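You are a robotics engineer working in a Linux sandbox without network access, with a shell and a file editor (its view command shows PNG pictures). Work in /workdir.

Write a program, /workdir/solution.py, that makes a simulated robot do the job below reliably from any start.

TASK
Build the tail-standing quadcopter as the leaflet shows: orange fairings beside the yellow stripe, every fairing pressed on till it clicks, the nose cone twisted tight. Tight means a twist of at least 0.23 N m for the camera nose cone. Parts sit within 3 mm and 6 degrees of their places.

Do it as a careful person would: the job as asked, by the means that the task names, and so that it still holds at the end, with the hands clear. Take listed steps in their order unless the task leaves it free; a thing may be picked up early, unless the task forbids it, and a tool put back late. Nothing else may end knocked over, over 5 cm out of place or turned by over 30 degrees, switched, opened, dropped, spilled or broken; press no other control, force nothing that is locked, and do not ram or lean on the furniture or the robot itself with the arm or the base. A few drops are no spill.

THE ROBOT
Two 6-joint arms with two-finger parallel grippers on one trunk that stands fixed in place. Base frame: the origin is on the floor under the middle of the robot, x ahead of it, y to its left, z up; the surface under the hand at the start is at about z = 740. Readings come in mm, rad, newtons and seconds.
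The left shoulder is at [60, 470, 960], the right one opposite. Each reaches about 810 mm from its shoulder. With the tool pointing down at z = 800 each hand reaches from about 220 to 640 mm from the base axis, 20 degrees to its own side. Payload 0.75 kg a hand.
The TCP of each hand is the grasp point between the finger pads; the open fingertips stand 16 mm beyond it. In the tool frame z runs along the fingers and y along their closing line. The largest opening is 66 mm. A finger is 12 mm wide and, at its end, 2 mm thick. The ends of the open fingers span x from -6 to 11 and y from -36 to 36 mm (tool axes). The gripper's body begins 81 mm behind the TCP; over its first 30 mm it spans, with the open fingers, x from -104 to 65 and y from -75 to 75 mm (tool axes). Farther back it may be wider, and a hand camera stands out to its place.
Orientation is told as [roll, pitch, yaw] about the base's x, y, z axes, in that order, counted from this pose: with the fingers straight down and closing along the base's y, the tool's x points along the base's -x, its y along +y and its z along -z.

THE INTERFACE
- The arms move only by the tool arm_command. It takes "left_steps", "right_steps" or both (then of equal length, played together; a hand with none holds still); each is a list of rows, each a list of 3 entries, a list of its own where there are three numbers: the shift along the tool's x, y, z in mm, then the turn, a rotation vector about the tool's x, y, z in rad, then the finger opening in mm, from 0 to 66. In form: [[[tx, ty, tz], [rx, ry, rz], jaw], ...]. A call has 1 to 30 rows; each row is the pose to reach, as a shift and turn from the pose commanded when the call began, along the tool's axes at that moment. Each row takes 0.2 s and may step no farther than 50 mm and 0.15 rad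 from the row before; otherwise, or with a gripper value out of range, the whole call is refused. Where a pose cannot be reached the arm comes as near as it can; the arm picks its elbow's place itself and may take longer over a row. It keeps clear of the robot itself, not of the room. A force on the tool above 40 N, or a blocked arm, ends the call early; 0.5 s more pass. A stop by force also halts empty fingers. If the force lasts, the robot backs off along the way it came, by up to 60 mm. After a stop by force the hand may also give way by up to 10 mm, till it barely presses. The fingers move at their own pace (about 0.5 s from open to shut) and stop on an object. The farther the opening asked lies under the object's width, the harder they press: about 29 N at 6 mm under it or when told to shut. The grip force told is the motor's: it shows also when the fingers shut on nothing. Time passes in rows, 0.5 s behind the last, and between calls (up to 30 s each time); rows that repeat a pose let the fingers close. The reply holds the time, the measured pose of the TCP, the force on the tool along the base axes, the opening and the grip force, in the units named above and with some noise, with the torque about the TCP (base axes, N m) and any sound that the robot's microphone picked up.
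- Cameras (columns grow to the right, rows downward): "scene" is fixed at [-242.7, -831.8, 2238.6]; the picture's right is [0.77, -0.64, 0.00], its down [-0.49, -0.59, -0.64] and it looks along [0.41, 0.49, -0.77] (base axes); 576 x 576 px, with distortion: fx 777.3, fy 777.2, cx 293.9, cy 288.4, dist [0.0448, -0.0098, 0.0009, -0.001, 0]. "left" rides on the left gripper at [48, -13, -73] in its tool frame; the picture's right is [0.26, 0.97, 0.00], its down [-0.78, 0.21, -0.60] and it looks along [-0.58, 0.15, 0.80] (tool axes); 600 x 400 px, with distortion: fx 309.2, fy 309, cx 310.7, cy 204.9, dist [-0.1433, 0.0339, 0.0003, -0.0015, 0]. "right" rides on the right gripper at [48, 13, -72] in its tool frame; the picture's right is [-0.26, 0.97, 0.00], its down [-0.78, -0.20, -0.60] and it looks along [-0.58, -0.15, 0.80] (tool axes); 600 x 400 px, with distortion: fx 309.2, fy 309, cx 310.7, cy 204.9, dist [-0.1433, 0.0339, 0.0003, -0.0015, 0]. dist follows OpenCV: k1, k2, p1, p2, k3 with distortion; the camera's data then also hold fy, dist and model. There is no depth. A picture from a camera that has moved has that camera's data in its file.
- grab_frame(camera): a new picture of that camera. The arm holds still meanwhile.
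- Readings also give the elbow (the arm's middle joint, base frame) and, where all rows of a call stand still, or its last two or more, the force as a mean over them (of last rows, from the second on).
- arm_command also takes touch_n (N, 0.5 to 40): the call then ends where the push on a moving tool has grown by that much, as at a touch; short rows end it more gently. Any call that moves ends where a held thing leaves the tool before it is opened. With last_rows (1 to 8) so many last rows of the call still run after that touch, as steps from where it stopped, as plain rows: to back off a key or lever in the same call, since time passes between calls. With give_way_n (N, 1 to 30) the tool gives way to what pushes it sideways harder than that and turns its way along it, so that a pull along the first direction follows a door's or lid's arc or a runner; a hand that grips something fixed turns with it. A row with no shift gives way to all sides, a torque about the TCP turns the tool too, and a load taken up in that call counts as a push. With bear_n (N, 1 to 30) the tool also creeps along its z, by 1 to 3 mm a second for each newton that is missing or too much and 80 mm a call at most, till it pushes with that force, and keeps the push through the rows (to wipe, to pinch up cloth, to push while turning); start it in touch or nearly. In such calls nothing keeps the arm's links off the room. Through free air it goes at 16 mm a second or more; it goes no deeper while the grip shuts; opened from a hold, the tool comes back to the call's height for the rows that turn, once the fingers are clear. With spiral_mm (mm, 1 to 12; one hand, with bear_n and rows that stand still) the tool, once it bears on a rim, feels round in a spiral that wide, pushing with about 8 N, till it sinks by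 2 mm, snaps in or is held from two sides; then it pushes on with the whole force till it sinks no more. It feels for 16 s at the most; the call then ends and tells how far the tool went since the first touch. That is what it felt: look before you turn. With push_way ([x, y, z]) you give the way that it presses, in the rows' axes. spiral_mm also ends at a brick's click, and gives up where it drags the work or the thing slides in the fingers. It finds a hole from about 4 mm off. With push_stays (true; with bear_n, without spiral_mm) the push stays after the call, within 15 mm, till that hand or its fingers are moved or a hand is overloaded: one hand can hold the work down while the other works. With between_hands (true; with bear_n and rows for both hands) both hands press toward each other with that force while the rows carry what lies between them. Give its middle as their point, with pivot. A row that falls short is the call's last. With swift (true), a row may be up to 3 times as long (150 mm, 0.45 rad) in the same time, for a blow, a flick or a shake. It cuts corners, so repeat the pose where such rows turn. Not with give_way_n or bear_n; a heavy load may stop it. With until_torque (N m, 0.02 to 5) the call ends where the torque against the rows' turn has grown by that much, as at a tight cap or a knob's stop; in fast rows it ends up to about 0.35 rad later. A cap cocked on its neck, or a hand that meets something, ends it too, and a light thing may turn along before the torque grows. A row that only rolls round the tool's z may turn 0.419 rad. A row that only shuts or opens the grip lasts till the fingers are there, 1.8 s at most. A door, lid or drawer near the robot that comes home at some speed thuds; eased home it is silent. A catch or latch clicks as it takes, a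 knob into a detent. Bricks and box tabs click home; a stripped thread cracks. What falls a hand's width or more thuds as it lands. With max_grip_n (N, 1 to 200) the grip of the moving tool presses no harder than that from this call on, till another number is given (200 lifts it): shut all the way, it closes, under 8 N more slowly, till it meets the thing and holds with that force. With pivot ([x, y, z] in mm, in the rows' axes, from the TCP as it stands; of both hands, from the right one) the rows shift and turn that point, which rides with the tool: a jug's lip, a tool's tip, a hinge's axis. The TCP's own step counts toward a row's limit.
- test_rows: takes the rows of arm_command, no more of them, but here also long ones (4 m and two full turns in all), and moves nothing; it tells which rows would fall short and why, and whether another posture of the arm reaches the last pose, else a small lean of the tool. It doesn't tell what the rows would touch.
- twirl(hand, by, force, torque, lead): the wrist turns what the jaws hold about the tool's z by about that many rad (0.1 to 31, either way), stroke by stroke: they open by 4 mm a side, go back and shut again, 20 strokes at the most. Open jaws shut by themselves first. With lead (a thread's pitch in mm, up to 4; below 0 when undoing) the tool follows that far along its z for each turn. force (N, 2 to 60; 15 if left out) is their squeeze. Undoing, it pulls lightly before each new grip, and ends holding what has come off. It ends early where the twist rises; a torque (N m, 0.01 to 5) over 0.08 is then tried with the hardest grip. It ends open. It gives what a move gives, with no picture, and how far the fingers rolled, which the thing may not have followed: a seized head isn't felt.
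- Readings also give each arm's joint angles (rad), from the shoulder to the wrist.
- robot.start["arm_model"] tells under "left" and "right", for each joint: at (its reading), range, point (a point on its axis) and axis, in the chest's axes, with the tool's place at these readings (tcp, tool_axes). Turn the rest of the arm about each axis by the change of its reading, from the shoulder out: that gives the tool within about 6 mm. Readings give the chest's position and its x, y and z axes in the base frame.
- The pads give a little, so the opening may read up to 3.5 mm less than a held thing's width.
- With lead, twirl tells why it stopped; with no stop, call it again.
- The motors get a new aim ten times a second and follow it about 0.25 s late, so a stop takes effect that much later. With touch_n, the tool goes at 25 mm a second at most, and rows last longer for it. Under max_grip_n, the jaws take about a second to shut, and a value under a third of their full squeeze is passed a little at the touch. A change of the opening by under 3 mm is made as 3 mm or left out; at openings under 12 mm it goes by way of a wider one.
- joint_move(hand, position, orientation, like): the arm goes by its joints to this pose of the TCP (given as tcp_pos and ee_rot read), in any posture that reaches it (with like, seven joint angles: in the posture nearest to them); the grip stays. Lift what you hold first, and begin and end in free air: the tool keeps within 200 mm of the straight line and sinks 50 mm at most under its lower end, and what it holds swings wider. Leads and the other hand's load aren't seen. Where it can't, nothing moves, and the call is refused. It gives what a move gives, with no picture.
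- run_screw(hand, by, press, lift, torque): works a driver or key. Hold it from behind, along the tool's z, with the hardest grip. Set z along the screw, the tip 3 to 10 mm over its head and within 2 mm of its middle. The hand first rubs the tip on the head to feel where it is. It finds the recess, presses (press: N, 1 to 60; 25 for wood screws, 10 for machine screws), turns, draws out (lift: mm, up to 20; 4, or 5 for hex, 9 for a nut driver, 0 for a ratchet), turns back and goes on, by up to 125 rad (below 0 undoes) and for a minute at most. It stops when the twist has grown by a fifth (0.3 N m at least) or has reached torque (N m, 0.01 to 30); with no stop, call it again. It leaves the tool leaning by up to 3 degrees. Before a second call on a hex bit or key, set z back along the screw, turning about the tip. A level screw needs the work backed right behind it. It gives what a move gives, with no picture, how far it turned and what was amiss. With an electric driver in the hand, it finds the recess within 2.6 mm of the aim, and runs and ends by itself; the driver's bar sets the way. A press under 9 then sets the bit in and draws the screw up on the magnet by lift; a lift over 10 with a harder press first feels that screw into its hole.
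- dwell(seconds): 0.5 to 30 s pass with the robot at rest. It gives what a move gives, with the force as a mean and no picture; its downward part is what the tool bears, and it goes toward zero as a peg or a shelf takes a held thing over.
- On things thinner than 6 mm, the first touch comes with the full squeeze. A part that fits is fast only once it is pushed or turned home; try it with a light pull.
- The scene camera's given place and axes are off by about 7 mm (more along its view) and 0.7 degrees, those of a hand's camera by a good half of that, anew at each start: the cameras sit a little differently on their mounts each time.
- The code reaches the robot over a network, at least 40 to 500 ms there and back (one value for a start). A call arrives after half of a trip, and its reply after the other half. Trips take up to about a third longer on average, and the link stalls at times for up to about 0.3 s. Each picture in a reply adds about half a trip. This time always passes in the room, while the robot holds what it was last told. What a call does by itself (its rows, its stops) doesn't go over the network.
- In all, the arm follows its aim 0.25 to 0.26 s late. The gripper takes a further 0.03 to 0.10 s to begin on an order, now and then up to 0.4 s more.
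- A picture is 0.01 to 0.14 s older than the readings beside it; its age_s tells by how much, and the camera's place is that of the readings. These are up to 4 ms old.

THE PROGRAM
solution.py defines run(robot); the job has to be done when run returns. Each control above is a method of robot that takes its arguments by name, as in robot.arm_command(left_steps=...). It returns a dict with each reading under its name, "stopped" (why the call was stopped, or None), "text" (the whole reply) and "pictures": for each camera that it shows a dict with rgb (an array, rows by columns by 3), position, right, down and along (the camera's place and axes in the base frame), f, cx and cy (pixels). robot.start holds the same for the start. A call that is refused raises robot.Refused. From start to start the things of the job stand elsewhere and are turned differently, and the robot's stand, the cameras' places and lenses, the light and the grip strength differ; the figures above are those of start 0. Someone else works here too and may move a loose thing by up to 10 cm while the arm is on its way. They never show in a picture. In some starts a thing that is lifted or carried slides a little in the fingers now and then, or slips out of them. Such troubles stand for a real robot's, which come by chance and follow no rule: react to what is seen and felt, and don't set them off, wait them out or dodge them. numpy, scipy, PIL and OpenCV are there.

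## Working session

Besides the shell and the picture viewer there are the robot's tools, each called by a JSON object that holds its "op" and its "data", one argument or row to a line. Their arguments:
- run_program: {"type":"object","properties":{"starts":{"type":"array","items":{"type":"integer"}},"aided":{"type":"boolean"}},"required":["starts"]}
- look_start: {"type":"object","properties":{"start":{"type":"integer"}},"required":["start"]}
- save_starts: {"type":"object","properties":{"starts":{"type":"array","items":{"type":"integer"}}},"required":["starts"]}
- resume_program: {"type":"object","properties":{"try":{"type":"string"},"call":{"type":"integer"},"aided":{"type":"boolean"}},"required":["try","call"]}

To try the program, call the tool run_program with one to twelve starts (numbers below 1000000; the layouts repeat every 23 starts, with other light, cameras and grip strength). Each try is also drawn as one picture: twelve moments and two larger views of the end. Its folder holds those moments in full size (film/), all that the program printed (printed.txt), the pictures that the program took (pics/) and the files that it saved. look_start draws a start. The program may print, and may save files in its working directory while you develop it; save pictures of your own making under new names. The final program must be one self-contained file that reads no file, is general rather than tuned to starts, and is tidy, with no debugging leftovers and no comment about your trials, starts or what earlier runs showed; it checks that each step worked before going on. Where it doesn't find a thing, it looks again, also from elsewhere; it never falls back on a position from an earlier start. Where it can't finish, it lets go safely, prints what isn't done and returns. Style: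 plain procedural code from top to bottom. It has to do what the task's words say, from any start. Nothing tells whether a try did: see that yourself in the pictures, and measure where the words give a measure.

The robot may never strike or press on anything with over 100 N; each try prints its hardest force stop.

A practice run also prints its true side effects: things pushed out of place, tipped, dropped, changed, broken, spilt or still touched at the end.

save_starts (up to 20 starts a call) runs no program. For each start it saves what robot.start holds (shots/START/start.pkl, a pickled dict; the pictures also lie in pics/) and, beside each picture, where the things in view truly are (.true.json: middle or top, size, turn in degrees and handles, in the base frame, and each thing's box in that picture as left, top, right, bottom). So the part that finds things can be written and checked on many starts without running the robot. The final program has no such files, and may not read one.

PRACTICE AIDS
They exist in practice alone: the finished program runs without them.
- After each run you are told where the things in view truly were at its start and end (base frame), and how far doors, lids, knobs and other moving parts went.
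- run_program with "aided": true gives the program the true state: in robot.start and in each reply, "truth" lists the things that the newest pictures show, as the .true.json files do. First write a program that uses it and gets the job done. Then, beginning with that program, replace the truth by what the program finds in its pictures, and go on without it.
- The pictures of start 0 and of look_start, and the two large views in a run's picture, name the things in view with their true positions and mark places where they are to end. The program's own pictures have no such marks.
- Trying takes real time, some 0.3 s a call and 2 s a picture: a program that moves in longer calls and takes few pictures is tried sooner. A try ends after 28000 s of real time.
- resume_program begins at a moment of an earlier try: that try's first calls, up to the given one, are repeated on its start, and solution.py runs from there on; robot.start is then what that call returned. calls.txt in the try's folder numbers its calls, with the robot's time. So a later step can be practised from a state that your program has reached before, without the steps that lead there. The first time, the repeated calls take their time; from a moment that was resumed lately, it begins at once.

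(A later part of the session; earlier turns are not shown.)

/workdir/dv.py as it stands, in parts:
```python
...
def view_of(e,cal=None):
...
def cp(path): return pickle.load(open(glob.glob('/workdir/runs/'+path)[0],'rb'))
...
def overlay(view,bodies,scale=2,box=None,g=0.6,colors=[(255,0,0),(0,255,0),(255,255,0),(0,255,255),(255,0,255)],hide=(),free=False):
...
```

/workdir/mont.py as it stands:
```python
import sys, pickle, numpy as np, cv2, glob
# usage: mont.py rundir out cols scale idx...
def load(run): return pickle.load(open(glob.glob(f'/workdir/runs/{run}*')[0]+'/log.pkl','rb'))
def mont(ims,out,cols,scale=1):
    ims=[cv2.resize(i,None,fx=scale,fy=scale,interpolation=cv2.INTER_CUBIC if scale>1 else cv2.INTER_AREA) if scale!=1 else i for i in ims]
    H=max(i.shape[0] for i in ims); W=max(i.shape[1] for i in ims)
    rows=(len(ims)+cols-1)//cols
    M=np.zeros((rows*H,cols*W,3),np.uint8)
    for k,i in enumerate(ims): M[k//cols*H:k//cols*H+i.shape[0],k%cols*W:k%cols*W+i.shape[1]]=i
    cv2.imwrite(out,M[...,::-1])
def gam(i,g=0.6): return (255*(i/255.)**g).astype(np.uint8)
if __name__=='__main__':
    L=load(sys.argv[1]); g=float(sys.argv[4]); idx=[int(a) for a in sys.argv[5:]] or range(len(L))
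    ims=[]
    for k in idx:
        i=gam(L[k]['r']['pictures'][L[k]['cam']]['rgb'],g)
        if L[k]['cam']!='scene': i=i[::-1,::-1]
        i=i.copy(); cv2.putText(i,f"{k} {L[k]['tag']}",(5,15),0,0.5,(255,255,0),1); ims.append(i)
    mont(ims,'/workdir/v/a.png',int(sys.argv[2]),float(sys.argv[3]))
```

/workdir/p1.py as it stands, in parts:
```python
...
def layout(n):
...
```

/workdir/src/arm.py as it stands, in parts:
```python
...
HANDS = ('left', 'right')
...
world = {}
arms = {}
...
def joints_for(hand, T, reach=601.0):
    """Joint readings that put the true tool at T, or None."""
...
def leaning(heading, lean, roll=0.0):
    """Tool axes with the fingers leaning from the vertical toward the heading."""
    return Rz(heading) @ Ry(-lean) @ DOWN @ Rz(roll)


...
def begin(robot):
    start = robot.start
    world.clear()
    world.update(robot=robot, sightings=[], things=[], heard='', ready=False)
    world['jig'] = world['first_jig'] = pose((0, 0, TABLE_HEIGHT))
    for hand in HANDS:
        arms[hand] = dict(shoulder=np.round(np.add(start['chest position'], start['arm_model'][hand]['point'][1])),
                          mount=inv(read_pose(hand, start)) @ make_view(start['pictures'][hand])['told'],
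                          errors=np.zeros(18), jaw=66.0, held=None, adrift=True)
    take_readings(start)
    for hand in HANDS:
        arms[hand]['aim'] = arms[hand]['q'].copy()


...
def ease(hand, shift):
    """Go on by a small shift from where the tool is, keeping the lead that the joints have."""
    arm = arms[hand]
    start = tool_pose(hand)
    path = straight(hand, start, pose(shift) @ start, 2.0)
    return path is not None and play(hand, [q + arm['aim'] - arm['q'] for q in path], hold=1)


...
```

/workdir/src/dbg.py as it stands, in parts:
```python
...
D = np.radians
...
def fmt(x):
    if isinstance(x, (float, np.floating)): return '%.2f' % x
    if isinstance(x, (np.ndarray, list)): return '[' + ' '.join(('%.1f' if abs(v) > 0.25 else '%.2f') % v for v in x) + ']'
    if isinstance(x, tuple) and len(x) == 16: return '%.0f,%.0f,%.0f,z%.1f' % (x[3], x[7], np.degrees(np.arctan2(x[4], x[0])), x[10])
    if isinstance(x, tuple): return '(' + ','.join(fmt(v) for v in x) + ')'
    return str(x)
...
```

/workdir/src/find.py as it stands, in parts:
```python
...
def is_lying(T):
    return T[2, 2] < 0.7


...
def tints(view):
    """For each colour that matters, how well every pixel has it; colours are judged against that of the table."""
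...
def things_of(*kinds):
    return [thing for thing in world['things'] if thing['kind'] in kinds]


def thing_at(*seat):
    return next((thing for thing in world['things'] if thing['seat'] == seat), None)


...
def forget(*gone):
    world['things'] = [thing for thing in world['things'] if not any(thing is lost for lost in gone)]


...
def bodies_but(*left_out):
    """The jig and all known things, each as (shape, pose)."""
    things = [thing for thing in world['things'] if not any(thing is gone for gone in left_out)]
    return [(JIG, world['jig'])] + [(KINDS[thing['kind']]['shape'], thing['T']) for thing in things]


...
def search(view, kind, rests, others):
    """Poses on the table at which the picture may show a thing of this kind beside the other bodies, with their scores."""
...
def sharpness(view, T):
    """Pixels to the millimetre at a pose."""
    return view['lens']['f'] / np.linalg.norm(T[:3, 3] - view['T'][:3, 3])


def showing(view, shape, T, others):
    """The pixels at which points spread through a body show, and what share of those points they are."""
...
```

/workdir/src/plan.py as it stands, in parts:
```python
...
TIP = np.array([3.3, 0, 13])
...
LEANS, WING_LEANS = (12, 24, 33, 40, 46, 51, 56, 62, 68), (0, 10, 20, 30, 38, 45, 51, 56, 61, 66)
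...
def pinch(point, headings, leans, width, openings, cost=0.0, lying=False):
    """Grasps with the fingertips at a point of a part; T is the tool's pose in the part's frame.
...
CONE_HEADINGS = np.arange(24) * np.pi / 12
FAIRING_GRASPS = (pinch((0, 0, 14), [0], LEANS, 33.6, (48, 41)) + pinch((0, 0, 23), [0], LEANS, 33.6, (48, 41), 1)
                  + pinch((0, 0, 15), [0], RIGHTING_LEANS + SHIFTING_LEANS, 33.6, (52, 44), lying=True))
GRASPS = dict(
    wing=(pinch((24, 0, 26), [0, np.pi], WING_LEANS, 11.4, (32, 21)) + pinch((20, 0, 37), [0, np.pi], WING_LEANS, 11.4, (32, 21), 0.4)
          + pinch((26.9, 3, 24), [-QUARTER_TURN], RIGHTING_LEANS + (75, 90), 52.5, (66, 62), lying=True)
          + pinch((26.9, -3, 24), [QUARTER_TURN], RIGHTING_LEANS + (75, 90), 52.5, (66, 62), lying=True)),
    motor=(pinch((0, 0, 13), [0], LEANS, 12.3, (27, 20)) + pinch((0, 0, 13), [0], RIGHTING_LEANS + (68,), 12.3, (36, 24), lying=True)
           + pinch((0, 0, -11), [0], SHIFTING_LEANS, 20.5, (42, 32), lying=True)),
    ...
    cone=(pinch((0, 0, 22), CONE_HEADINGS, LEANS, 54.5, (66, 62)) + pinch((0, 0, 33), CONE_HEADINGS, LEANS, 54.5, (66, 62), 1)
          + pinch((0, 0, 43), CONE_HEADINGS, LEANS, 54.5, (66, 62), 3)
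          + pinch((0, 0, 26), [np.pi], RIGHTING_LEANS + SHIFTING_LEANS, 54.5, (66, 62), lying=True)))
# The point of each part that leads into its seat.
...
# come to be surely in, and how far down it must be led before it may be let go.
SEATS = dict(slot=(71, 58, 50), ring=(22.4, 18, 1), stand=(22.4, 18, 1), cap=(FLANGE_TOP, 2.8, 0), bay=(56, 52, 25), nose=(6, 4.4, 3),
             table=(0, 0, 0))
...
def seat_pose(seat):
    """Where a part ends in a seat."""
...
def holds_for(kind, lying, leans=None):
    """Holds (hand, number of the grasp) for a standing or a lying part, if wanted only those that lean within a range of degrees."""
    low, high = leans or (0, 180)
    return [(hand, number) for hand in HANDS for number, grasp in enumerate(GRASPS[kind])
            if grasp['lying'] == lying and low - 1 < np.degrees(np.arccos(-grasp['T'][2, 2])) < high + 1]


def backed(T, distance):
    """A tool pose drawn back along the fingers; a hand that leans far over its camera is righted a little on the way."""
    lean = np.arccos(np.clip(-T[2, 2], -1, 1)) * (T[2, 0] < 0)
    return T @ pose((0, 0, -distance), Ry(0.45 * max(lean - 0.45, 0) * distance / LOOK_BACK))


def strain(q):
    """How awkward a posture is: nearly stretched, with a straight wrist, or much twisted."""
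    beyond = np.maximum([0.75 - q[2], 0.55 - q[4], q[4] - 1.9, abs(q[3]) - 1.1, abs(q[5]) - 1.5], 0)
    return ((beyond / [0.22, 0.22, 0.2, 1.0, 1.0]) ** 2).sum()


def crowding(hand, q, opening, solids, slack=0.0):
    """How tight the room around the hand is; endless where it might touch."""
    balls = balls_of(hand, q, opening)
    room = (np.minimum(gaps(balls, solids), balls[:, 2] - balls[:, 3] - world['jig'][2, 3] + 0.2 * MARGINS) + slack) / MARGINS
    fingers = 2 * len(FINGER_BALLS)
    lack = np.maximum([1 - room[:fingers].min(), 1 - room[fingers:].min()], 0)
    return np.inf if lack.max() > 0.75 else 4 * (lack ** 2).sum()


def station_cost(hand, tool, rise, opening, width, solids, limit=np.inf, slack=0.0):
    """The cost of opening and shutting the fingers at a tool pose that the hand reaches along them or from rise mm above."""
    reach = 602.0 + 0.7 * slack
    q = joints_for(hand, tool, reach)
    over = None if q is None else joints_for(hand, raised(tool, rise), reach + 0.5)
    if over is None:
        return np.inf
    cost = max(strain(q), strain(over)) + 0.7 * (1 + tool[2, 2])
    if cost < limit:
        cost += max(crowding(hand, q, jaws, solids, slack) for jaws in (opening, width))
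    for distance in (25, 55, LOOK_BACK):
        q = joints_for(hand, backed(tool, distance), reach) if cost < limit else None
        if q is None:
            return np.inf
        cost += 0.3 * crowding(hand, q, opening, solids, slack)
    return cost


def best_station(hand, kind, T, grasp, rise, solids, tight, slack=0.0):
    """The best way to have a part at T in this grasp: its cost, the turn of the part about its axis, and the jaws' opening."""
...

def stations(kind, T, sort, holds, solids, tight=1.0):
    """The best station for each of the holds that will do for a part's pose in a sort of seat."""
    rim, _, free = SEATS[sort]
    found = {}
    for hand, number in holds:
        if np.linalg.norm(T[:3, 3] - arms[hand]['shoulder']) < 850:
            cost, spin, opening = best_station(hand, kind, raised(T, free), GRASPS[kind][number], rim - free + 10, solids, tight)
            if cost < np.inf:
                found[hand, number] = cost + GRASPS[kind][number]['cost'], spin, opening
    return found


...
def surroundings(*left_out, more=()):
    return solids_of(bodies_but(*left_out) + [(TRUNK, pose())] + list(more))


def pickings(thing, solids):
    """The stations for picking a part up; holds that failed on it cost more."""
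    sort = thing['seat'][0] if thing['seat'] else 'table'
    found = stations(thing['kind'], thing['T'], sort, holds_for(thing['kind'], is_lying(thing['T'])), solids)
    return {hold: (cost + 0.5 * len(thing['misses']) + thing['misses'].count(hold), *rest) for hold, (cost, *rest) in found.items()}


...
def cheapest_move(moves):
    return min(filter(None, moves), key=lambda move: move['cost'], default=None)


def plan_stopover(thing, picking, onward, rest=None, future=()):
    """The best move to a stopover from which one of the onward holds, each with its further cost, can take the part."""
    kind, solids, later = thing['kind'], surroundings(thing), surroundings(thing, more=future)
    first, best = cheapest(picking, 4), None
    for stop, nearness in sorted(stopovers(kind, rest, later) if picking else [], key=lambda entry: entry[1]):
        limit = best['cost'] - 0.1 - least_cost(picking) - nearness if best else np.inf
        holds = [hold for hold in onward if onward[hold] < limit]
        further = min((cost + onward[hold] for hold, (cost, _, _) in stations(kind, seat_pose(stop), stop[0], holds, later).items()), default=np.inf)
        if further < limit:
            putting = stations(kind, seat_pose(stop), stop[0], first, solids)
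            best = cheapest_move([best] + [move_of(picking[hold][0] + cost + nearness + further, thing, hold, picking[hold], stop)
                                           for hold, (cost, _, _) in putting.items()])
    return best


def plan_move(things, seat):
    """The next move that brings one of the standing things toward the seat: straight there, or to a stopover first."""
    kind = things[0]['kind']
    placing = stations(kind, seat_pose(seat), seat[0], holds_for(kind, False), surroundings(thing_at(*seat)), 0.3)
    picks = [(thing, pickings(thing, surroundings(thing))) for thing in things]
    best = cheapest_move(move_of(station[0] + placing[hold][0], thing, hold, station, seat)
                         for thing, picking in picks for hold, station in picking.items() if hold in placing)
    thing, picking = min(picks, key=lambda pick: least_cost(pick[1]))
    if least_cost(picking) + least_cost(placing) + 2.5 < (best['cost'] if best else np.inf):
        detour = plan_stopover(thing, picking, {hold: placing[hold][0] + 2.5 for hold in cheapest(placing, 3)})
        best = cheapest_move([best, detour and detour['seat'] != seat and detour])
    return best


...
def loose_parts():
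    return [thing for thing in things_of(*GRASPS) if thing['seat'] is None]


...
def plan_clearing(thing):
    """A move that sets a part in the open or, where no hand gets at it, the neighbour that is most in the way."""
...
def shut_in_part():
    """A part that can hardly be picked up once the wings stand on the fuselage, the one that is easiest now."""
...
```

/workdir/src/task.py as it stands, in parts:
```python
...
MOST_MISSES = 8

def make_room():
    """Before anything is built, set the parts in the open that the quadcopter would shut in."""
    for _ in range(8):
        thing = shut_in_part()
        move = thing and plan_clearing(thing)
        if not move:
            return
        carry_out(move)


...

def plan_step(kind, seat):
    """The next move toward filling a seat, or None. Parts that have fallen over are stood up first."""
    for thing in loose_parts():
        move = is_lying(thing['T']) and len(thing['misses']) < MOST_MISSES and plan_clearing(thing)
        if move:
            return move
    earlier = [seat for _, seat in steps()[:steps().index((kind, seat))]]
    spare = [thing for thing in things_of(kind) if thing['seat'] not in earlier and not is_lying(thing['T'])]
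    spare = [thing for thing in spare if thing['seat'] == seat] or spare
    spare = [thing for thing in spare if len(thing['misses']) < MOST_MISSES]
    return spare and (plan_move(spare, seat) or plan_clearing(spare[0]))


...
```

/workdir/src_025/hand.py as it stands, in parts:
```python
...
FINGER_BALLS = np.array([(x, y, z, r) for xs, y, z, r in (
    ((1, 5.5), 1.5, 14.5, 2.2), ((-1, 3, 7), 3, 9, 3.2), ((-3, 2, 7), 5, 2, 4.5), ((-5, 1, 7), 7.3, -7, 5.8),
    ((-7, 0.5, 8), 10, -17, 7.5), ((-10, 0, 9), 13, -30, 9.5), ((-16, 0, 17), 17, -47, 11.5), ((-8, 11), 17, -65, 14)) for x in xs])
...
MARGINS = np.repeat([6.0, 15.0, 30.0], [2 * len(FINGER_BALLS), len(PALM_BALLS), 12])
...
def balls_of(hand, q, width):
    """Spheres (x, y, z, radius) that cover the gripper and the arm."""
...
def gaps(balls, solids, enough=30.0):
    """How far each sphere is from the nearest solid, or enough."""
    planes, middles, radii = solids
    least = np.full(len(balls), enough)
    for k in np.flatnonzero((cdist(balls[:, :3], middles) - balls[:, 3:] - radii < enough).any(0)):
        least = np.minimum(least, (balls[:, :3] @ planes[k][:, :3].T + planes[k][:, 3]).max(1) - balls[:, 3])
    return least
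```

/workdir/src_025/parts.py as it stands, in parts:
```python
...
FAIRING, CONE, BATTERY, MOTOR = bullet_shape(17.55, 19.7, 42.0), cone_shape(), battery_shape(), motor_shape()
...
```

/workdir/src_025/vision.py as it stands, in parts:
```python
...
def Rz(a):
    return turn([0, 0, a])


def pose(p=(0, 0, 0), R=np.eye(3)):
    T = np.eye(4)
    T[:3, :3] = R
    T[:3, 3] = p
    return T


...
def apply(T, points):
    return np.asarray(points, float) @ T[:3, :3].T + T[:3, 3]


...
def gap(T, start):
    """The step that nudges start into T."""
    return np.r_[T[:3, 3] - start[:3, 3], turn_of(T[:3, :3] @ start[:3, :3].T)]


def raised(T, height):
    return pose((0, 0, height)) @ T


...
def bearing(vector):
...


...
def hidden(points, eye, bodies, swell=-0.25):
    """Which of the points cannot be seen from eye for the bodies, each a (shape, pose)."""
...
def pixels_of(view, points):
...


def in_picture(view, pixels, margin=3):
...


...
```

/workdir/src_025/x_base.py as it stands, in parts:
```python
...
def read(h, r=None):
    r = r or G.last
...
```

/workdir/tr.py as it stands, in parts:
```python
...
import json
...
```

```bash
cd /workdir
cat p1.py; cat p1all.txt | cut -c1-220 | head -30; cat > p5.py <<'EOF'
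from dv import *
n,(w,a)=cp('026_start49/cp_657.pkl'); world.update(w); arms.update(a)
print([ (t['kind'],t['seat'] if not t['seat'] or t['seat'][0]!='table' else 0,fmt(t['T'][:3,3])) for t in world['things']])
for h in HANDS: print(h,fmt(arms[h]['errors'][6:9]),fmt(arms[h]['errors'][:6]))
seat=('cap',0); solids=surroundings()
for slack in (0,1,2,3):
    for hand,number in holds_for('white',False):
        c=best_station(hand,'white',seat_pose(seat),GRASPS['white'][number],15,solids,0.3,slack)
        if c[0]<np.inf: print(slack,hand,number,fmt(c))
EOF
python3 p5.py
```

```text
from tr import *
NM={'wing':'wing','camera nose cone':'cone','blue battery':'battery','white fairing':'white','orange fairing':'orange','motor stand':'stand','wing motor':'motor'}
use(load('020_start24')[0]); world.update(ready=True,stripe=0.0)
LEAF={0:(682,56,-2),2:(764,35,3),4:(689,181,11),6:(680,215,-9),8:(660,130,11),9:(739,98,9),11:(691,130,17),13:(744,263,-6),15:(688,98,-1),16:(660,181,-4),18:(647,80,1),19:(690,48,14),22:(739,230,12),1:(714,100,16),3:(705,-46,3),5:(717,168,-4),7:(715,92,6),10:(687,197,2),12:(655,120,5),14:(703,69,15),17:(682,64,15),20:(766,169,3),21:(711,227,-13)}
def layout(n):
    world['things']=[]; M=[]
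    for x in truth_of(n):
        if x['name']=='striped fuselage': world['jig']=world['fuselage']=true_pose(x)
        elif x['name']=='wing motor': M.append(true_pose(x)[:3,3])
        elif x['name'] in NM: add_thing(NM[x['name']],true_pose(x))
    if not things_of('stand'):
        add_thing('stand',pose(np.mean(M,0)-[0,0,38],Rz(bearing(M[0]-M[-1]))) if len(M)>1 else pose((400,-240,740),Rz(1.5)))
    for k in range(4): add_thing('motor',seat_pose(('stand',k)),('stand',k))
    if n in LEAF: add_thing('leaflet',pose((*LEAF[n][:2],740),Rz(D(LEAF[n][2]))))
def show(m): return '%s%.0f:%.1f'%(m['hand'][0],np.degrees(np.arccos(-m['grasp']['T'][2,2])),m['cost'])
def fake(m):
    t=m['thing']; t['T']=seat_pose(m['seat']); t['seat']=None if m['seat'][0]=='table' else m['seat']; t['done']=True if t['seat'] else False
if __name__=='__main__':
  for n in map(int,sys.argv[1:]):
    layout(n); out=[]; t0=time.time()
    for k in range(6):
        t=shut_in_part()
        if t is None: break
        m=plan_clearing(t)
        if m is None: out.append('STUCK '+t['kind']); break
        out.append('[%s: %s %s %s]'%(t['kind'],m['thing']['kind'],show(m),fmt(m['seat'][1]))); fake(m)
    for kind,seat in steps():
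        s=''
        for k in range(4):
            if thing_at(*seat): break
            m=plan_step(kind,seat)
            if not m:
                s+='FAIL' if missing(kind)==0 else 'none'; T=[t for t in things_of(kind) if not t['done']]
                t=T[0] if T else add_thing(kind,pose()); t.update(seat=seat,T=seat_pose(seat),done=True); break
            s+=show(m)+' '; fake(m)
        c=[float(x.split(':')[1]) for x in s.split() if ':' in x]
        if 'FAIL' in s or 'none' in s or len(c)>2 or len(c)>1 and kind not in('wing','white') or c and max(c)>(4.6 if len(c)>1 else 2.8) or os.environ.get('V'): out.append(kind[0]+str(seat[1])+' '+s.strip())
    print(n,'%.0fs'%(time.time()-t0),'|'.join(out),flush=True)
0 20s 
1 18s 
2 18s o2 r40:6.2
3 20s w3 l61:3.4|m0 r12:4.1 l56:1.6|w0 r12:6.6 l56:4.1
4 27s 
5 28s 
6 28s [battery: battery r51:3.9 295,120,30,z1.0]
7 25s 
8 27s c0 r40:3.1 r33:0.2
9 28s 
10 20s m0 r12:4.0 l51:1.5
11 21s 
12 25s [cone: battery r24:0.3 295,0,30,z1.0]|w0 r51:3.3|c0 r56:5.5 r33:0.2
13 20s m0 r12:4.0 l51:1.5
14 17s 
15 23s [white: battery r24:0.3 295,0,30,z1.0]|[orange: white r33:0.4 570,-480,0,z1.0]|STUCK orange|o2 FAIL
16 19s c0 r62:8.3
17 17s [white: white r24:2.6 295,-60,0,z1.0]|w3 l10:5.4 l61:2.8|m0 r12:4.1 l56:1.6|w0 l56:4.4
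18 16s c0 r56:3.2
19 15s m0 l51:3.3
20 17s m0 r12:4.0 l51:1.5
21 19s b0 r51:7.0
22 21s m0 r12:4.0 l51:1.5|b0 r56:4.2 r33:0.2|c0 r62:3.3
[('leaflet', None, '[720.4 -50.7 738.2]'), ('stand', None, '[500.3 -331.0 740.3]'), ('orange', None, '[599.9 -295.2 739.1]'), ('orange', None, '[643.4 -411.0 738.8]'), ('white', None, '[648.6 -235.0 739.6]'), ('wing', ('slot', 3), '[543.0 -116.3 808.4]'), ('wing', ('slot', 0), '[542.5 -91.7 806.9]'), ('white', None, '[608.6 -484.5 740.1]'), ('wing', ('slot', 1), '[518.1 -91.0 805.9]'), ('wing', ('slot', 2), '[517.1 -115.8 805.4]'), ('motor', ('ring', 0), '[594.2 -40.4 818.3]'), ('motor', ('ring', 3), '[592.4 -168.3 818.6]'), ('motor', ('ring', 1), '[467.0 -41.0 817.1]'), ('motor', ('ring', 2), '[466.7 -165.9 817.0]'), ('battery', None, '[678.1 -310.3 739.2]'), ('cone', None, '[749.1 -320.2 739.0]')]
left [1.2 1.3 0.9] [0.02 0.01 0.00 -0.07 -0.03 0.02]
right [-1.1 -1.6 -0.9] [0.01 -0.00 -0.01 -0.03 -0.02 -0.03]
1 left 16 (2.55,3.40,48)
1 right 11 (4.78,5.89,48)
2 left 15 (1.99,3.40,48)
2 left 16 (1.68,3.40,48)
2 left 17 (1.96,3.40,48)
2 right 11 (2.32,5.37,48)
3 left 6 (2.54,3.40,48)
3 left 7 (2.20,3.40,48)
3 left 8 (2.26,3.40,48)
3 left 15 (1.32,3.40,48)
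3 left 16 (1.03,3.40,48)
3 left 17 (1.28,3.40,48)
3 right 11 (1.94,5.37,48)
```

```bash
cd /workdir && cp -r src src_026 && python3 - <<'EOF'
import re
def sub(path, old, new, count=1):
    s = open(path).read(); assert s.count(old) >= 1, (path, old); open(path, 'w').write(s.replace(old, new) if count == 0 else s.replace(old, new, count))
P = 'src/plan.py'
sub(P, """FAIRING_GRASPS = (pinch((0, 0, 14), [0], LEANS, 33.6, (48, 41)) + pinch((0, 0, 23), [0], LEANS, 33.6, (48, 41), 1)
""", """FAIRING_GRASPS = (pinch((0, 0, 14), [0], LEANS, 33.6, (48, 41)) + pinch((0, 0, 23), [0], LEANS, 33.6, (48, 41), 1)
                  + pinch((0, 0, 29), [0], LEANS, 32.0, (46, 40), 4)
""")
sub(P, """          + pinch((0, 0, 43), CONE_HEADINGS, LEANS, 54.5, (66, 62), 3)
""", """          + pinch((0, 0, 43), CONE_HEADINGS, LEANS, 53.5, (66, 62), 3) + pinch((0, 0, 52), [0], LEANS, 50.5, (66, 60), 5)
""")
sub(P, "LEANS, 12.3, (27, 20))", "LEANS, 12.3, (24, 20))")
sub(P, "ring=(22.4, 18, 1), stand=(22.4, 18, 1)", "ring=(22.4, 18, 13), stand=(22.4, 18, 10)")
sub(P, "world['jig'][2, 3] + 0.2 * MARGINS) + slack) / MARGINS", "world['jig'][2, 3] + 0.2 * MARGINS) + slack + world['slack']) / MARGINS")
sub(P, "reach = 602.0 + 0.7 * slack", "reach = 602.0 + 0.7 * min(slack + world['slack'], 2)")
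sub(P, '''def stations(kind, T, sort, holds, solids, tight=1.0):
    """The best station for each of the holds that will do for a part's pose in a sort of seat."""
    rim, _, free = SEATS[sort]
    found = {}
    for hand, number in holds:
        if np.linalg.norm(T[:3, 3] - arms[hand]['shoulder']) < 850:
            cost, spin, opening = best_station(hand, kind, raised(T, free), GRASPS[kind][number], rim - free + 10, solids, tight)
            if cost < np.inf:
                found[hand, number] = cost + GRASPS[kind][number]['cost'], spin, opening
    return found
''', '''def stations(kind, T, rise, holds, solids, tight=1.0):
    """The best station for each of the holds that will do for a part at T."""
    found = {}
    for hand, number in holds:
        if np.linalg.norm(T[:3, 3] - arms[hand]['shoulder']) < 850:
            cost, spin, opening = best_station(hand, kind, T, GRASPS[kind][number], rise + 10, solids, tight)
            if cost < np.inf:
                found[hand, number] = cost + GRASPS[kind][number]['cost'], spin, opening
    return found


def placings(kind, seat, holds, solids, tight=1.0):
    """The stations for letting a part go in a seat."""
    rim, _, free = SEATS[seat[0]]
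    return stations(kind, raised(seat_pose(seat), free), rim - free, holds, solids, tight)


def depth_of(thing):
    """How far a part must rise to be out of its seat."""
    return max(SEATS[thing['seat'][0]][0] - gap(thing['T'], seat_pose(thing['seat']))[2], 0) if thing['seat'] else 0
''')
sub(P, """    sort = thing['seat'][0] if thing['seat'] else 'table'
    found = stations(thing['kind'], thing['T'], sort, holds_for""", """    found = stations(thing['kind'], thing['T'], depth_of(thing), holds_for""")
sub(P, """        further = min((cost + onward[hold] for hold, (cost, _, _) in stations(kind, seat_pose(stop), stop[0], holds, later).items()), default=np.inf)
        if further < limit:
            putting = stations(kind, seat_pose(stop), stop[0], first, solids)
""", """        taking = stations(kind, seat_pose(stop), SEATS[stop[0]][0], holds, later)
        further = min((cost + onward[hold] for hold, (cost, _, _) in taking.items()), default=np.inf)
        if further < limit and np.abs(gap(seat_pose(stop), thing['T']) / [20, 20, 20, 0.2, 0.2, 0.2]).max() > 1:
            putting = placings(kind, stop, first, solids)
""")
sub(P, '''def plan_move(things, seat):
    """The next move that brings one of the standing things toward the seat: straight there, or to a stopover first."""
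    kind = things[0]['kind']
    placing = stations(kind, seat_pose(seat), seat[0], holds_for(kind, False), surroundings(thing_at(*seat)), 0.3)
    picks''', '''def plan_move(things, seat, placing):
    """The next move that brings one of the standing things toward the seat: straight there, or to a stopover first."""
    picks''')
sub('src/arm.py', "heard='', ready=False)", "heard='', ready=False, slack=0.0)")
T = 'src/task.py'
sub(T, '''def make_room():
    """Before anything is built, set the parts in the open that the quadcopter would shut in."""
    for _ in range(8):
        thing = shut_in_part()
        move = thing and plan_clearing(thing)
''', '''def daring(plan, *things):
    """The move that a plan gives with the usual room around the hand or, failing that, with less."""
    for slack in (0.0, 1.2, 2.4):
        world['slack'] = slack
        move = plan(*things)
        if move:
            return move
    world['slack'] = 0.0
    return None


def make_room():
    """Before anything is built, set the parts in the open that the quadcopter would shut in."""
    for _ in range(8):
        world['slack'] = 0.0
        thing = shut_in_part()
        move = thing and daring(plan_clearing, thing)
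''')
sub(T, '''def plan_step(kind, seat):
    """The next move toward filling a seat, or None. Parts that have fallen over are stood up first."""
    for thing in loose_parts():
        move = is_lying(thing['T']) and len(thing['misses']) < MOST_MISSES and plan_clearing(thing)
        if move:
            return move
''', '''def plan_filling(things, seat):
    kind = things[0]['kind']
    placing = placings(kind, seat, holds_for(kind, False), surroundings(thing_at(*seat)), 0.3)
    return placing and (plan_move(things, seat, placing) or plan_clearing(things[0]))


def plan_step(kind, seat):
    """The next move toward filling a seat, or None. Parts that have fallen over are stood up first."""
    for thing in loose_parts():
        move = is_lying(thing['T']) and len(thing['misses']) < MOST_MISSES and daring(plan_clearing, thing)
        if move:
            return move
''')
sub(T, """    return spare and (plan_move(spare, seat) or plan_clearing(spare[0]))
""", """    near = [thing for thing in loose_parts() if np.linalg.norm((thing['T'] - seat_pose(seat))[:2, 3]) < 150]
    return spare and (daring(plan_filling, spare, seat) or cheapest_move(map(plan_clearing, near)))
""")
sub('p1.py', "world.update(ready=True,stripe=0.0)", "world.update(ready=True,stripe=0.0,slack=0.0)\nfor h in HANDS: arms[h]['errors'][:]=0; arms[h]['errors'][6]=-float(os.environ.get('B',0))")
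sub('p1.py', "t=shut_in_part()", "world['slack']=0; t=shut_in_part()")
sub('p1.py', "m=plan_clearing(t)", "m=daring(plan_clearing,t)")
sub('p1.py', "m['cost'])\ndef fake", "m['cost'])+('S%.1f'%world['slack'] if world['slack'] else '')\ndef fake")
sub('p1.py', "float(x.split(':')[1])", "float(x.split(':')[1].split('S')[0])")
sub('p1.py', "if 'FAIL' in s or", "if 'FAIL' in s or 'S' in s or")
EOF
(B=12 python3 p1.py 15 3 12 16 > /tmp/a.txt 2>&1 &  B=0 python3 p1.py 15 17 21 18 > /tmp/b.txt 2>&1; wait); cat /tmp/a.txt /tmp/b.txt
```

```text
15 21s [white: battery r24:0.3 295,-60,0,z1.0]|[orange: white r33:0.4 295,120,0,z1.0]|STUCK orange|o2 FAIL
3 16s w3 l61:4.4|w0 r12:7.0 l62:4.4
12 22s [cone: battery r33:0.3 295,60,30,z1.0]|w0 r51:3.1|c0 r56:11.6 r33:0.2
16 18s [cone: battery r33:0.3 570,-420,60,z1.0]|[cone: white r24:0.3 295,-120,0,z1.0]|STUCK cone|w3 r46:2.9|c0 FAIL
15 28s [white: battery r24:0.3 295,0,30,z1.0]|[orange: white r33:0.4 570,-480,0,z1.0]|STUCK orange|o2 FAIL
17 17s [white: white r24:2.6 295,-60,0,z1.0]|w3 l10:5.4 l61:2.8|m0 r33:2.9|w0 l56:4.4
21 20s b0 r51:7.0
18 17s c0 r56:3.2
```

```bash
cd /workdir && cat > p6.py <<'EOF'
from p1 import *
for d in sorted(glob.glob('runs/02[456]_start*')):
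    f=sorted(glob.glob(d+'/cp_*.pkl'))
    if f:
        n,(w,a)=pickle.load(open(f[0],'rb')); J=w['jig']
        print(d[5:],fmt(J[:3,3]),'%.1f'%np.degrees(bearing(J[:3,0])),[round(float(np.linalg.norm((J[:3,3]-a[h]['shoulder']-a[h]['errors'][6:9])[:2])),0) for h in HANDS],end=' | ')
print()
for n in (15,16):
    layout(n); print(n,[(t['kind'],fmt(t['T'][:2,3])) for t in world['things'] if t['kind'] not in('motor','wing')])
EOF
python3 p6.py
```

```text
024_start1 [523.6 0.21 739.7] -0.4 [660.0, 659.0] | 024_start4 [523.6 1.8 740.1] 0.2 [659.0, 661.0] | 025_start11 [522.0 2.5 740.5] 0.5 [659.0, 664.0] | 025_start13 [524.4 -5.2 740.1] -0.5 [664.0, 656.0] | 025_start2 [526.6 7.2 740.0] 0.8 [658.0, 671.0] | 025_start5 [526.9 -1.8 740.6] -0.4 [663.0, 659.0] | 025_start6 [527.7 -11.3 739.7] -1.0 [672.0, 655.0] | 025_start7 [527.9 -2.6 740.0] -0.6 [668.0, 661.0] | 025_start8 [528.3 -2.4 739.5] -0.2 [665.0, 662.0] | 025_start9 [523.2 2.8 739.3] 0.4 [656.0, 661.0] | 026_start46 [528.2 -1.4 740.0] -0.1 [665.0, 662.0] | 026_start47 [523.5 0.3 739.7] -0.3 [660.0, 659.0] | 026_start49 [530.1 -104.2 740.0] -0.3 [742.0, 597.0] | 026_start50 [523.1 1.1 740.2] 0.1 [659.0, 661.0] | 026_start56 [526.0 0.8 740.7] -0.5 [663.0, 661.0] | 026_start58 [531.2 5.4 740.1] 0.6 [661.0, 670.0] | 026_start60 [532.0 2.4 740.0] 0.4 [664.0, 669.0] | 026_start62 [523.7 -4.6 739.6] -0.4 [662.0, 655.0] | 026_start63 [523.9 -97.1 739.8] 0.4 [733.0, 596.0] | 026_start64 [521.9 -2.7 740.2] -0.6 [660.0, 654.0] | 
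15 [('battery', '[638.0 -175.0]'), ('white', '[654.0 -122.0]'), ('white', '[639.0 -361.0]'), ('orange', '[637.0 -53.0]'), ('orange', '[573.0 -223.0]'), ('cone', '[688.0 -260.0]'), ('stand', '[385.0 -256.0]'), ('leaflet', '[688.0 98.0]')]
16 [('battery', '[638.0 -130.0]'), ('white', '[650.0 -237.0]'), ('white', '[579.0 -232.0]'), ('orange', '[577.0 -146.0]'), ('orange', '[587.0 -302.0]'), ('cone', '[753.0 -171.0]'), ('stand', '[451.0 -186.0]'), ('leaflet', '[660.0 181.0]')]
```

{"op": "look_start", "data": {
  "start": 15
}}

```text
clock: 0.0
left_tcp_pos: [329.5, 127.7, 1016.4]
left_ee_rot: [0.018, 0.014, -0.002]
left_wrist_force: [-0.1, -0.6, -0.1]
left_moment: [-0.02, 0.01, 0.01]
left_gripper_width: 66.0
left_grasp_force: 0.2
left_joint angles: [0.904, 0.283, 0.0, 1.34, 0.0, 1.543, 0.901]
left_elbow: [146.9, 359.1, 1232.1]
right_tcp_pos: [322.4, -719.0, 1010.0]
right_ee_rot: [0.019, 0.021, -0.003]
right_wrist_force: [-0.1, 0.0, 0.4]
right_moment: [-0.02, -0.05, 0.02]
right_gripper_width: 66.0
right_grasp_force: 0.1
right_joint angles: [-0.759, 0.038, 0.0, 1.691, 0.0, 1.44, -0.756]
right_elbow: [112.2, -519.0, 1257.0]
chest position: [-0.1, -0.0, 960.0]
chest axes: [[1.0, 0.0, 0.0], [0.0, 1.0, 0.0], [0.0, 0.0, 1.0]]
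pictures: runs/033_start15/pics/000_scene.png, runs/033_start15/pics/000_right.png, runs/033_start15/pics/000_left.png
```

View /workdir/runs/033_start15/pics/000_scene.png

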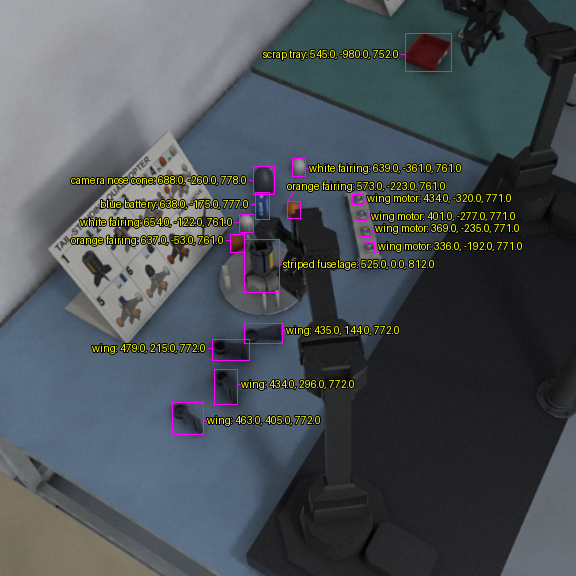

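```bash
cd /workdir && cat > p7.py <<'EOF'
from p1 import *
layout(15); t=things_of('orange')[0]
forget(*[x for x in world['things'] if x['kind'] in('white','battery','cone')])
solids=surroundings(t); res=[]
for hand in HANDS:
  for z,short,lean,hd in itertools.product((14,23,29),(0,6),range(12,76,4),range(-180,180,6)):
    R=leaning(D(hd),D(lean)); p=t['T'][:3,3]+[0,0,z]-short*Rz(D(hd))[:,0]; T=pose(p-R@TIP,R); q=joints_for(hand,T,603)
    if q is None: continue
    room=[]
    for d in (0,25,55,95):
        qq=joints_for(hand,backed(T,d),603)
        if qq is None: room=None; break
        b=balls_of(hand,qq,41); g=gaps(b,solids); n=2*len(FINGER_BALLS); room.append((g[:n].min(),g[n:-12].min(),g[-12:].min()))
    if room: r=np.min(room,0); res.append((min(r[0]/6,r[1]/15,r[2]/30),hand,z,short,lean,hd,fmt(r),fmt(strain(q)),fmt(np.array(room)[:,1])))
for z in (14,23,29):
  for r in [r for r in sorted(res,reverse=True) if r[2]==z][:4]: print(fmt(r))
EOF
python3 p7.py
```

```text
(-0.54,right,14,0,48,30,[-3.2 -2.8 30.0],1.82,[-2.8 1.4 11.8 29.6])
(-0.54,right,14,6,64,24,[-1.9 -8.1 30.0],3.24,[-8.1 4.0 9.4 16.6])
(-0.56,right,14,6,60,24,[-1.6 -8.4 30.0],2.96,[-8.4 1.3 13.8 23.3])
(-0.59,right,14,0,64,24,[-1.7 -8.8 30.0],3.20,[-8.8 0.5 9.4 15.4])
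(-0.44,right,23,6,68,24,[-1.8 -6.6 30.0],3.37,[-6.6 4.8 9.9 20.7])
(-0.46,right,23,6,64,24,[-1.9 -6.9 30.0],3.20,[-6.9 4.0 12.8 24.4])
(-0.53,right,23,0,40,30,[-3.2 -2.7 30.0],0.01,[-2.7 -2.7 5.1 30.0])
(-0.54,right,23,0,48,30,[-3.2 -2.8 30.0],1.69,[-2.8 1.4 11.8 29.6])
(-0.24,right,29,6,56,72,[-1.4 20.7 30.0],0.00,[20.7 30.0 30.0 30.0])
(-0.29,right,29,6,60,72,[-1.7 24.5 30.0],0.07,[24.5 25.4 25.4 30.0])
(-0.33,right,29,6,68,24,[-1.8 -4.9 30.0],3.35,[-4.9 4.8 12.0 20.7])
(-0.33,right,29,6,52,72,[-2.0 16.5 30.0],0.02,[16.5 30.0 30.0 30.0])
```

```bash
cd /workdir && cat > ed.py <<'EOF'
def sub(path, old, new, count=1):
    path = path if '/' in path or path == 'p1.py' else 'src/' + path
    s = open(path).read(); assert s.count(old) >= 1, (path, old); open(path, 'w').write(s.replace(old, new) if count == 0 else s.replace(old, new, count))
def func(path, name, new):
    import re
    path = 'src/' + path; s = open(path).read()
    m = re.search(r'^def %s\(.*?(?=^\S|\Z)' % name, s, re.S | re.M) if False else None
    lines = s.split('\n'); a = next(i for i, l in enumerate(lines) if l.startswith('def %s(' % name))
    b = next((i for i in range(a + 1, len(lines)) if lines[i][:1] not in ('', ' ')), len(lines))
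    while lines[b - 1] == '': b -= 1
    if new: lines[a:b] = new.strip('\n').split('\n')
    else: lines[a:b + 2] = []
    open(path, 'w').write('\n'.join(lines))
EOF
python3 - <<'EOF'
from ed import *
func('plan.py', 'pinch', '''
def pinch(point, headings, leans, width, openings, cost=0.0, lying=False, short=0.0):
    """Grasps with the fingertips at a point of a part, or short of it; T is the tool's pose in the part's frame.

    width is what the jaws then read, and openings are the roomy and the tight one to come with."""
    angles = itertools.product(headings, np.radians(leans), (0, np.pi) if lying else (0,))
    return [dict(T=pose(point - R @ (TIP + [0, 0, short]), R), point=np.array(point, float), width=width, openings=openings,
                 cost=cost, lying=lying) for R in itertools.starmap(leaning, angles)]
''')
sub('plan.py', "pinch((0, 0, 29), [0], LEANS, 32.0, (46, 40), 4)", "pinch((0, 0, 27), [0], LEANS, 32.0, (44, 38), 4, short=5)")
sub('plan.py', """          + pinch((0, 0, 43), CONE_HEADINGS, LEANS, 53.5, (66, 62), 3) + pinch((0, 0, 52), [0], LEANS, 50.5, (66, 60), 5)
""", """          + pinch((0, 0, 43), CONE_HEADINGS, LEANS, 53.5, (66, 62), 3)
          + pinch((0, 0, 43), CONE_HEADINGS, LEANS[-4:], 52.0, (66, 62), 4, short=9)
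""")
EOF
(B=12 python3 p1.py 15 16 12 21 > /tmp/a.txt 2>&1 &  B=0 python3 p1.py 15 16 2 > /tmp/b.txt 2>&1; B=-10 python3 p1.py 15 >> /tmp/b.txt;  wait); cat /tmp/a.txt /tmp/b.txt
```

```text
15 22s [white: battery r24:0.3 295,-60,0,z1.0]|[orange: white r33:0.4 295,120,0,z1.0]|STUCK orange|o2 FAIL
16 19s c0 r56:10.5
12 24s [cone: battery r33:0.3 295,60,30,z1.0]|w0 r51:3.1|c0 r56:11.6 r33:0.2
21 20s b0 r56:7.7
15 28s [white: battery r24:0.3 295,0,30,z1.0]|[orange: white r33:0.4 570,-480,0,z1.0]|STUCK orange|o2 FAIL
16 21s c0 r62:8.3
2 19s o2 r40:6.2
15 26s [white: battery r24:0.3 295,0,30,z1.0]|[orange: white r33:0.3 295,180,0,z1.0]|[orange: orange r68:13.4S2.4 570,-480,0,z1.0]
```

```bash
cd /workdir && cat > p7.py <<'EOF'
from p1 import *
layout(15); t=things_of('orange')[0]
forget(*[x for x in world['things'] if x['kind'] in('white','battery','cone')])
solids=surroundings(t); res=[]
hand='right'
for z,short,lean,hd,roll in itertools.product((20,27,33),(0,5,9),range(40,84,5),range(50,100,4),(0,-20,20,-40,40)):
    R=leaning(D(hd),D(lean),D(roll)); p=t['T'][:3,3]+[0,0,z]; T=pose(p-R@(TIP+[0,0,short]),R); q=joints_for(hand,T,603)
    if q is None: continue
    room=[]
    for d in (0,25,55,95):
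        qq=joints_for(hand,backed(T,d),603)
        if qq is None: room=None; break
        b=balls_of(hand,qq,38); g=np.minimum(gaps(b,solids),b[:,2]-b[:,3]-740+0.2*MARGINS); n=2*len(FINGER_BALLS); room.append((g[:n].min(),g[n:-12].min(),g[-12:].min()))
    if room: r=np.min(room,0); res.append((min(r[0]/6,r[1]/15,r[2]/30),z,short,lean,hd,roll,fmt(r),fmt(strain(q)),fmt(q)))
for z,s in itertools.product((20,27,33),(0,5,9)):
  for r in [r for r in sorted(res,reverse=True) if r[1]==z and r[2]==s and r[5]==0][:1]+[r for r in sorted(res,reverse=True) if r[1]==z and r[2]==s and r[5]][:1]: print(fmt(r))
EOF
python3 p7.py
```

```text
(-1.20,20,0,55,66,0,[-7.2 14.0 30.0],0.00,[0.5 1.2 0.8 1.1 0.6 -1.5])
(-0.64,20,0,65,66,-40,[-3.8 7.2 30.0],1.59,[0.5 1.2 0.9 1.6 0.6 -2.7])
(-0.57,20,5,60,70,0,[-3.4 16.8 30.0],0.09,[0.4 1.2 0.8 1.3 0.7 -1.7])
(0.29,20,5,65,70,-40,[1.7 9.3 30.0],1.40,[0.4 1.2 0.9 1.5 0.7 -2.6])
(-0.02,20,9,65,70,0,[-0.14 8.2 30.0],0.34,[0.4 1.2 0.9 1.5 0.7 -1.9])
(0.55,20,9,65,70,-40,[3.3 9.8 30.0],1.45,[0.4 1.2 0.9 1.5 0.7 -2.6])
(-0.66,27,0,60,70,0,[-4.0 19.2 30.0],0.07,[0.4 1.2 0.8 1.3 0.7 -1.7])
(-0.50,27,0,60,70,-40,[-3.0 23.4 30.0],0.84,[0.4 1.2 0.8 1.3 0.7 -2.4])
(-0.21,27,5,60,70,0,[-1.2 23.1 30.0],0.09,[0.4 1.2 0.9 1.3 0.7 -1.7])
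(0.29,27,5,65,70,-40,[1.7 15.6 30.0],1.37,[0.4 1.2 0.9 1.5 0.7 -2.6])
(0.14,27,9,70,70,0,[1.2 2.2 30.0],0.63,[0.4 1.2 0.9 1.7 0.8 -2.1])
(0.92,27,9,60,74,-40,[5.5 27.9 30.0],0.82,[0.4 1.2 0.8 1.3 0.8 -2.4])
(-0.52,33,0,65,70,0,[-3.1 18.0 30.0],0.27,[0.4 1.2 0.9 1.5 0.7 -1.9])
(0.23,33,0,40,54,40,[1.4 10.7 30.0],0.05,[0.6 1.2 0.7 0.4 0.7 0.06])
(-0.06,33,5,70,70,0,[-0.4 8.1 30.0],0.59,[0.4 1.2 0.9 1.7 0.7 -2.0])
(0.64,33,5,60,74,-40,[3.8 30.0 30.0],0.77,[0.4 1.2 0.8 1.2 0.8 -2.4])
(0.35,33,9,60,74,0,[2.1 25.7 30.0],0.05,[0.4 1.2 0.8 1.2 0.8 -1.7])
(1.00,33,9,65,74,-40,[6.6 24.0 30.0],1.18,[0.4 1.2 0.8 1.4 0.8 -2.5])
```

```bash
cd /workdir && python3 - <<'EOF'
from ed import *
sub('plan.py', "pinch((0, 0, 27), [0], LEANS, 32.0, (44, 38), 4, short=5)", "pinch((0, 0, 28), [0, np.pi / 48], LEANS[-4:], 30.5, (44, 37), 4, short=9)")
EOF
(for b in 10 5; do B=$b python3 p1.py 15; done > /tmp/a.txt 2>&1 &  for b in 0 -5; do B=$b python3 p1.py 15; done > /tmp/b.txt;  wait); cat /tmp/a.txt /tmp/b.txt
```

```text
15 24s [white: battery r24:0.3 295,-60,0,z1.0]|[orange: white r33:0.4 295,120,0,z1.0]|STUCK orange|o2 FAIL
15 31s [white: battery r24:0.2 295,60,30,z1.0]|[orange: white r33:0.4 570,-480,0,z1.0]|[orange: orange r62:12.8S1.2 460,-180,0,z1.0]
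15 31s [white: battery r24:0.3 295,0,30,z1.0]|[orange: white r33:0.4 570,-480,0,z1.0]|[orange: orange r68:13.8 405,-120,0,z1.0]
15 27s [white: battery r24:0.3 295,0,30,z1.0]|[orange: orange r56:12.2 570,-480,0,z1.0]
```

```bash
cd /workdir && python3 - <<'EOF'
from ed import *
sub('task.py', "for slack in (0.0, 1.2, 2.4):", "for slack in (0.0, 1.2, 2.4, 4.0):")
EOF
cat > m1.py <<'EOF'
from dv import *
# crops of rings with and without motors
ims=[]
for run in ('026_start46','026_start47','026_start56','026_start64'):
    L=load(run); k=0
    for e in L:
        if e['cam']=='scene' or 'after' not in e: continue
        w,a=e['snap']
        held=a[e['cam']]['held']
        if not any(t['seat'] and t['seat'][0]=='ring' for t in w['things']): continue
        if held and held['kind'] not in('white','orange'): continue
        v=view_of(e)
        for t in things_of('motor'):
            if t['seat'] and t['seat'][0]=='ring' and sharpness(v,t['T'])>1.7 and showing(v,MOTOR,t['T'],bodies_but(t))[1]>0.25:
                k+=1
                if k%4==1 and k<24:
                    s=sharpness(v,t['T']); im=overlay(v,[],2,(t['T'][:3,3],70*s,70*s),0.55); ims.append(cv2.resize(im,(170,170))); break
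mont(ims,'v/a.png',6)
EOF
python3 m1.py
```

```text
(no output)
```

View /workdir/v/a.png

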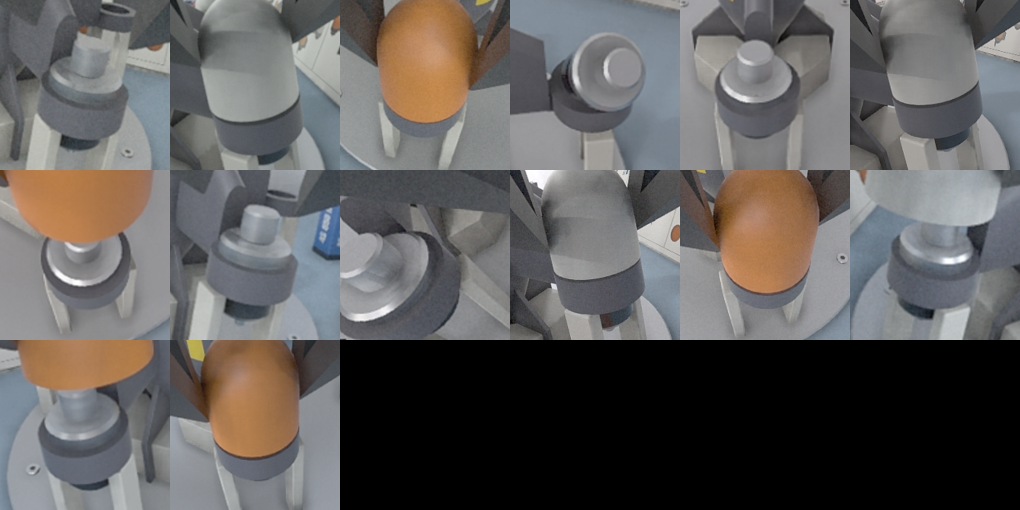

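```bash
cd /workdir && cat > m2.py <<'EOF'
from dv import *
a=np.arange(24)*np.pi/12
TOP=np.array([(r*np.cos(t),r*np.sin(t),z) for t in a for r,z in ((9,5.5),(12.5,5.5),(14.3,2.5))])
full,empty=[],[]
for run in sys.argv[1:]:
    L=load(run)
    for e in L[::2]:
        if e['cam']=='scene' or 'after' not in e: continue
        w,a=e['snap']
        if sum(bool(t['seat']) and t['seat'][0]=='slot' for t in w['things'])<4: continue
        v=view_of(e); world['slack']=0
        for k in range(4):
            T=seat_pose(('ring',k)); m=thing_at('ring',k)
            if thing_at('cap',k) or sharpness(v,T)<0.8: continue
            if m and not m['done']: continue
            h=arms[e['cam']]['held']
            if h and np.linalg.norm((h['T']-T)[:3,3])<25: continue
            others=bodies_but(m); P=apply(T,TOP); px=pixels_of(v,P)
            ok=in_picture(v,px,1)&~hidden(P,v['T'][:3,3],others+[(MOTOR,T)],0.15)
            if ok.sum()<12: continue
            px=px[ok].round().astype(int); dark=tints(v)['dark'][px[:,1],px[:,0]].mean()
            lev=np.log(v['tone']+4).mean(2)
            R=apply(T,np.array([(17.6*np.cos(t),17.6*np.sin(t),-6) for t in np.arange(24)*np.pi/12])); rp=pixels_of(v,R); ro=in_picture(v,rp,1)&~hidden(R,v['T'][:3,3],others+[(MOTOR,T)],0.05)
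            if ro.sum()<3: continue
            rp=rp[ro].round().astype(int)
            con=np.median(lev[px[:,1],px[:,0]])-np.median(lev[rp[:,1],rp[:,0]])
            (full if m else empty).append((dark,con,ok.sum(),run[-2:],e['n'],k))
for n,X in (('full',full),('empty',empty)):
    A=np.array([x[:2] for x in X]); print(n,len(A),'dark',np.percentile(A[:,0],[0,2,10,50,90,98,100]),'con',np.percentile(A[:,1],[0,2,10,50,90,98,100]))
print([fmt(x) for x in sorted(full,key=lambda x:x[1])[:8]]); print([fmt(x) for x in sorted(empty,key=lambda x:-x[1])[:8]])
EOF
(python3 m2.py 026_start46 026_start50 026_start56 026_start58 > /tmp/a.txt 2>&1 & python3 m2.py 026_start60 026_start62 026_start63 026_start64 > /tmp/b.txt 2>&1; wait); cat /tmp/a.txt /tmp/b.txt
```

```text
Traceback (most recent call last):
  File "/workdir/m2.py", line 29, in <module>
    A=np.array([x[:2] for x in X]); print(n,len(A),'dark',np.percentile(A[:,0],[0,2,10,50,90,98,100]),'con',np.percentile(A[:,1],[0,2,10,50,90,98,100]))
                                                                        ~^^^^^
IndexError: too many indices for array: array is 1-dimensional, but 2 were indexed
Traceback (most recent call last):
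  File "/workdir/m2.py", line 29, in <module>
    A=np.array([x[:2] for x in X]); print(n,len(A),'dark',np.percentile(A[:,0],[0,2,10,50,90,98,100]),'con',np.percentile(A[:,1],[0,2,10,50,90,98,100]))
                                                                        ~^^^^^
IndexError: too many indices for array: array is 1-dimensional, but 2 were indexed
```

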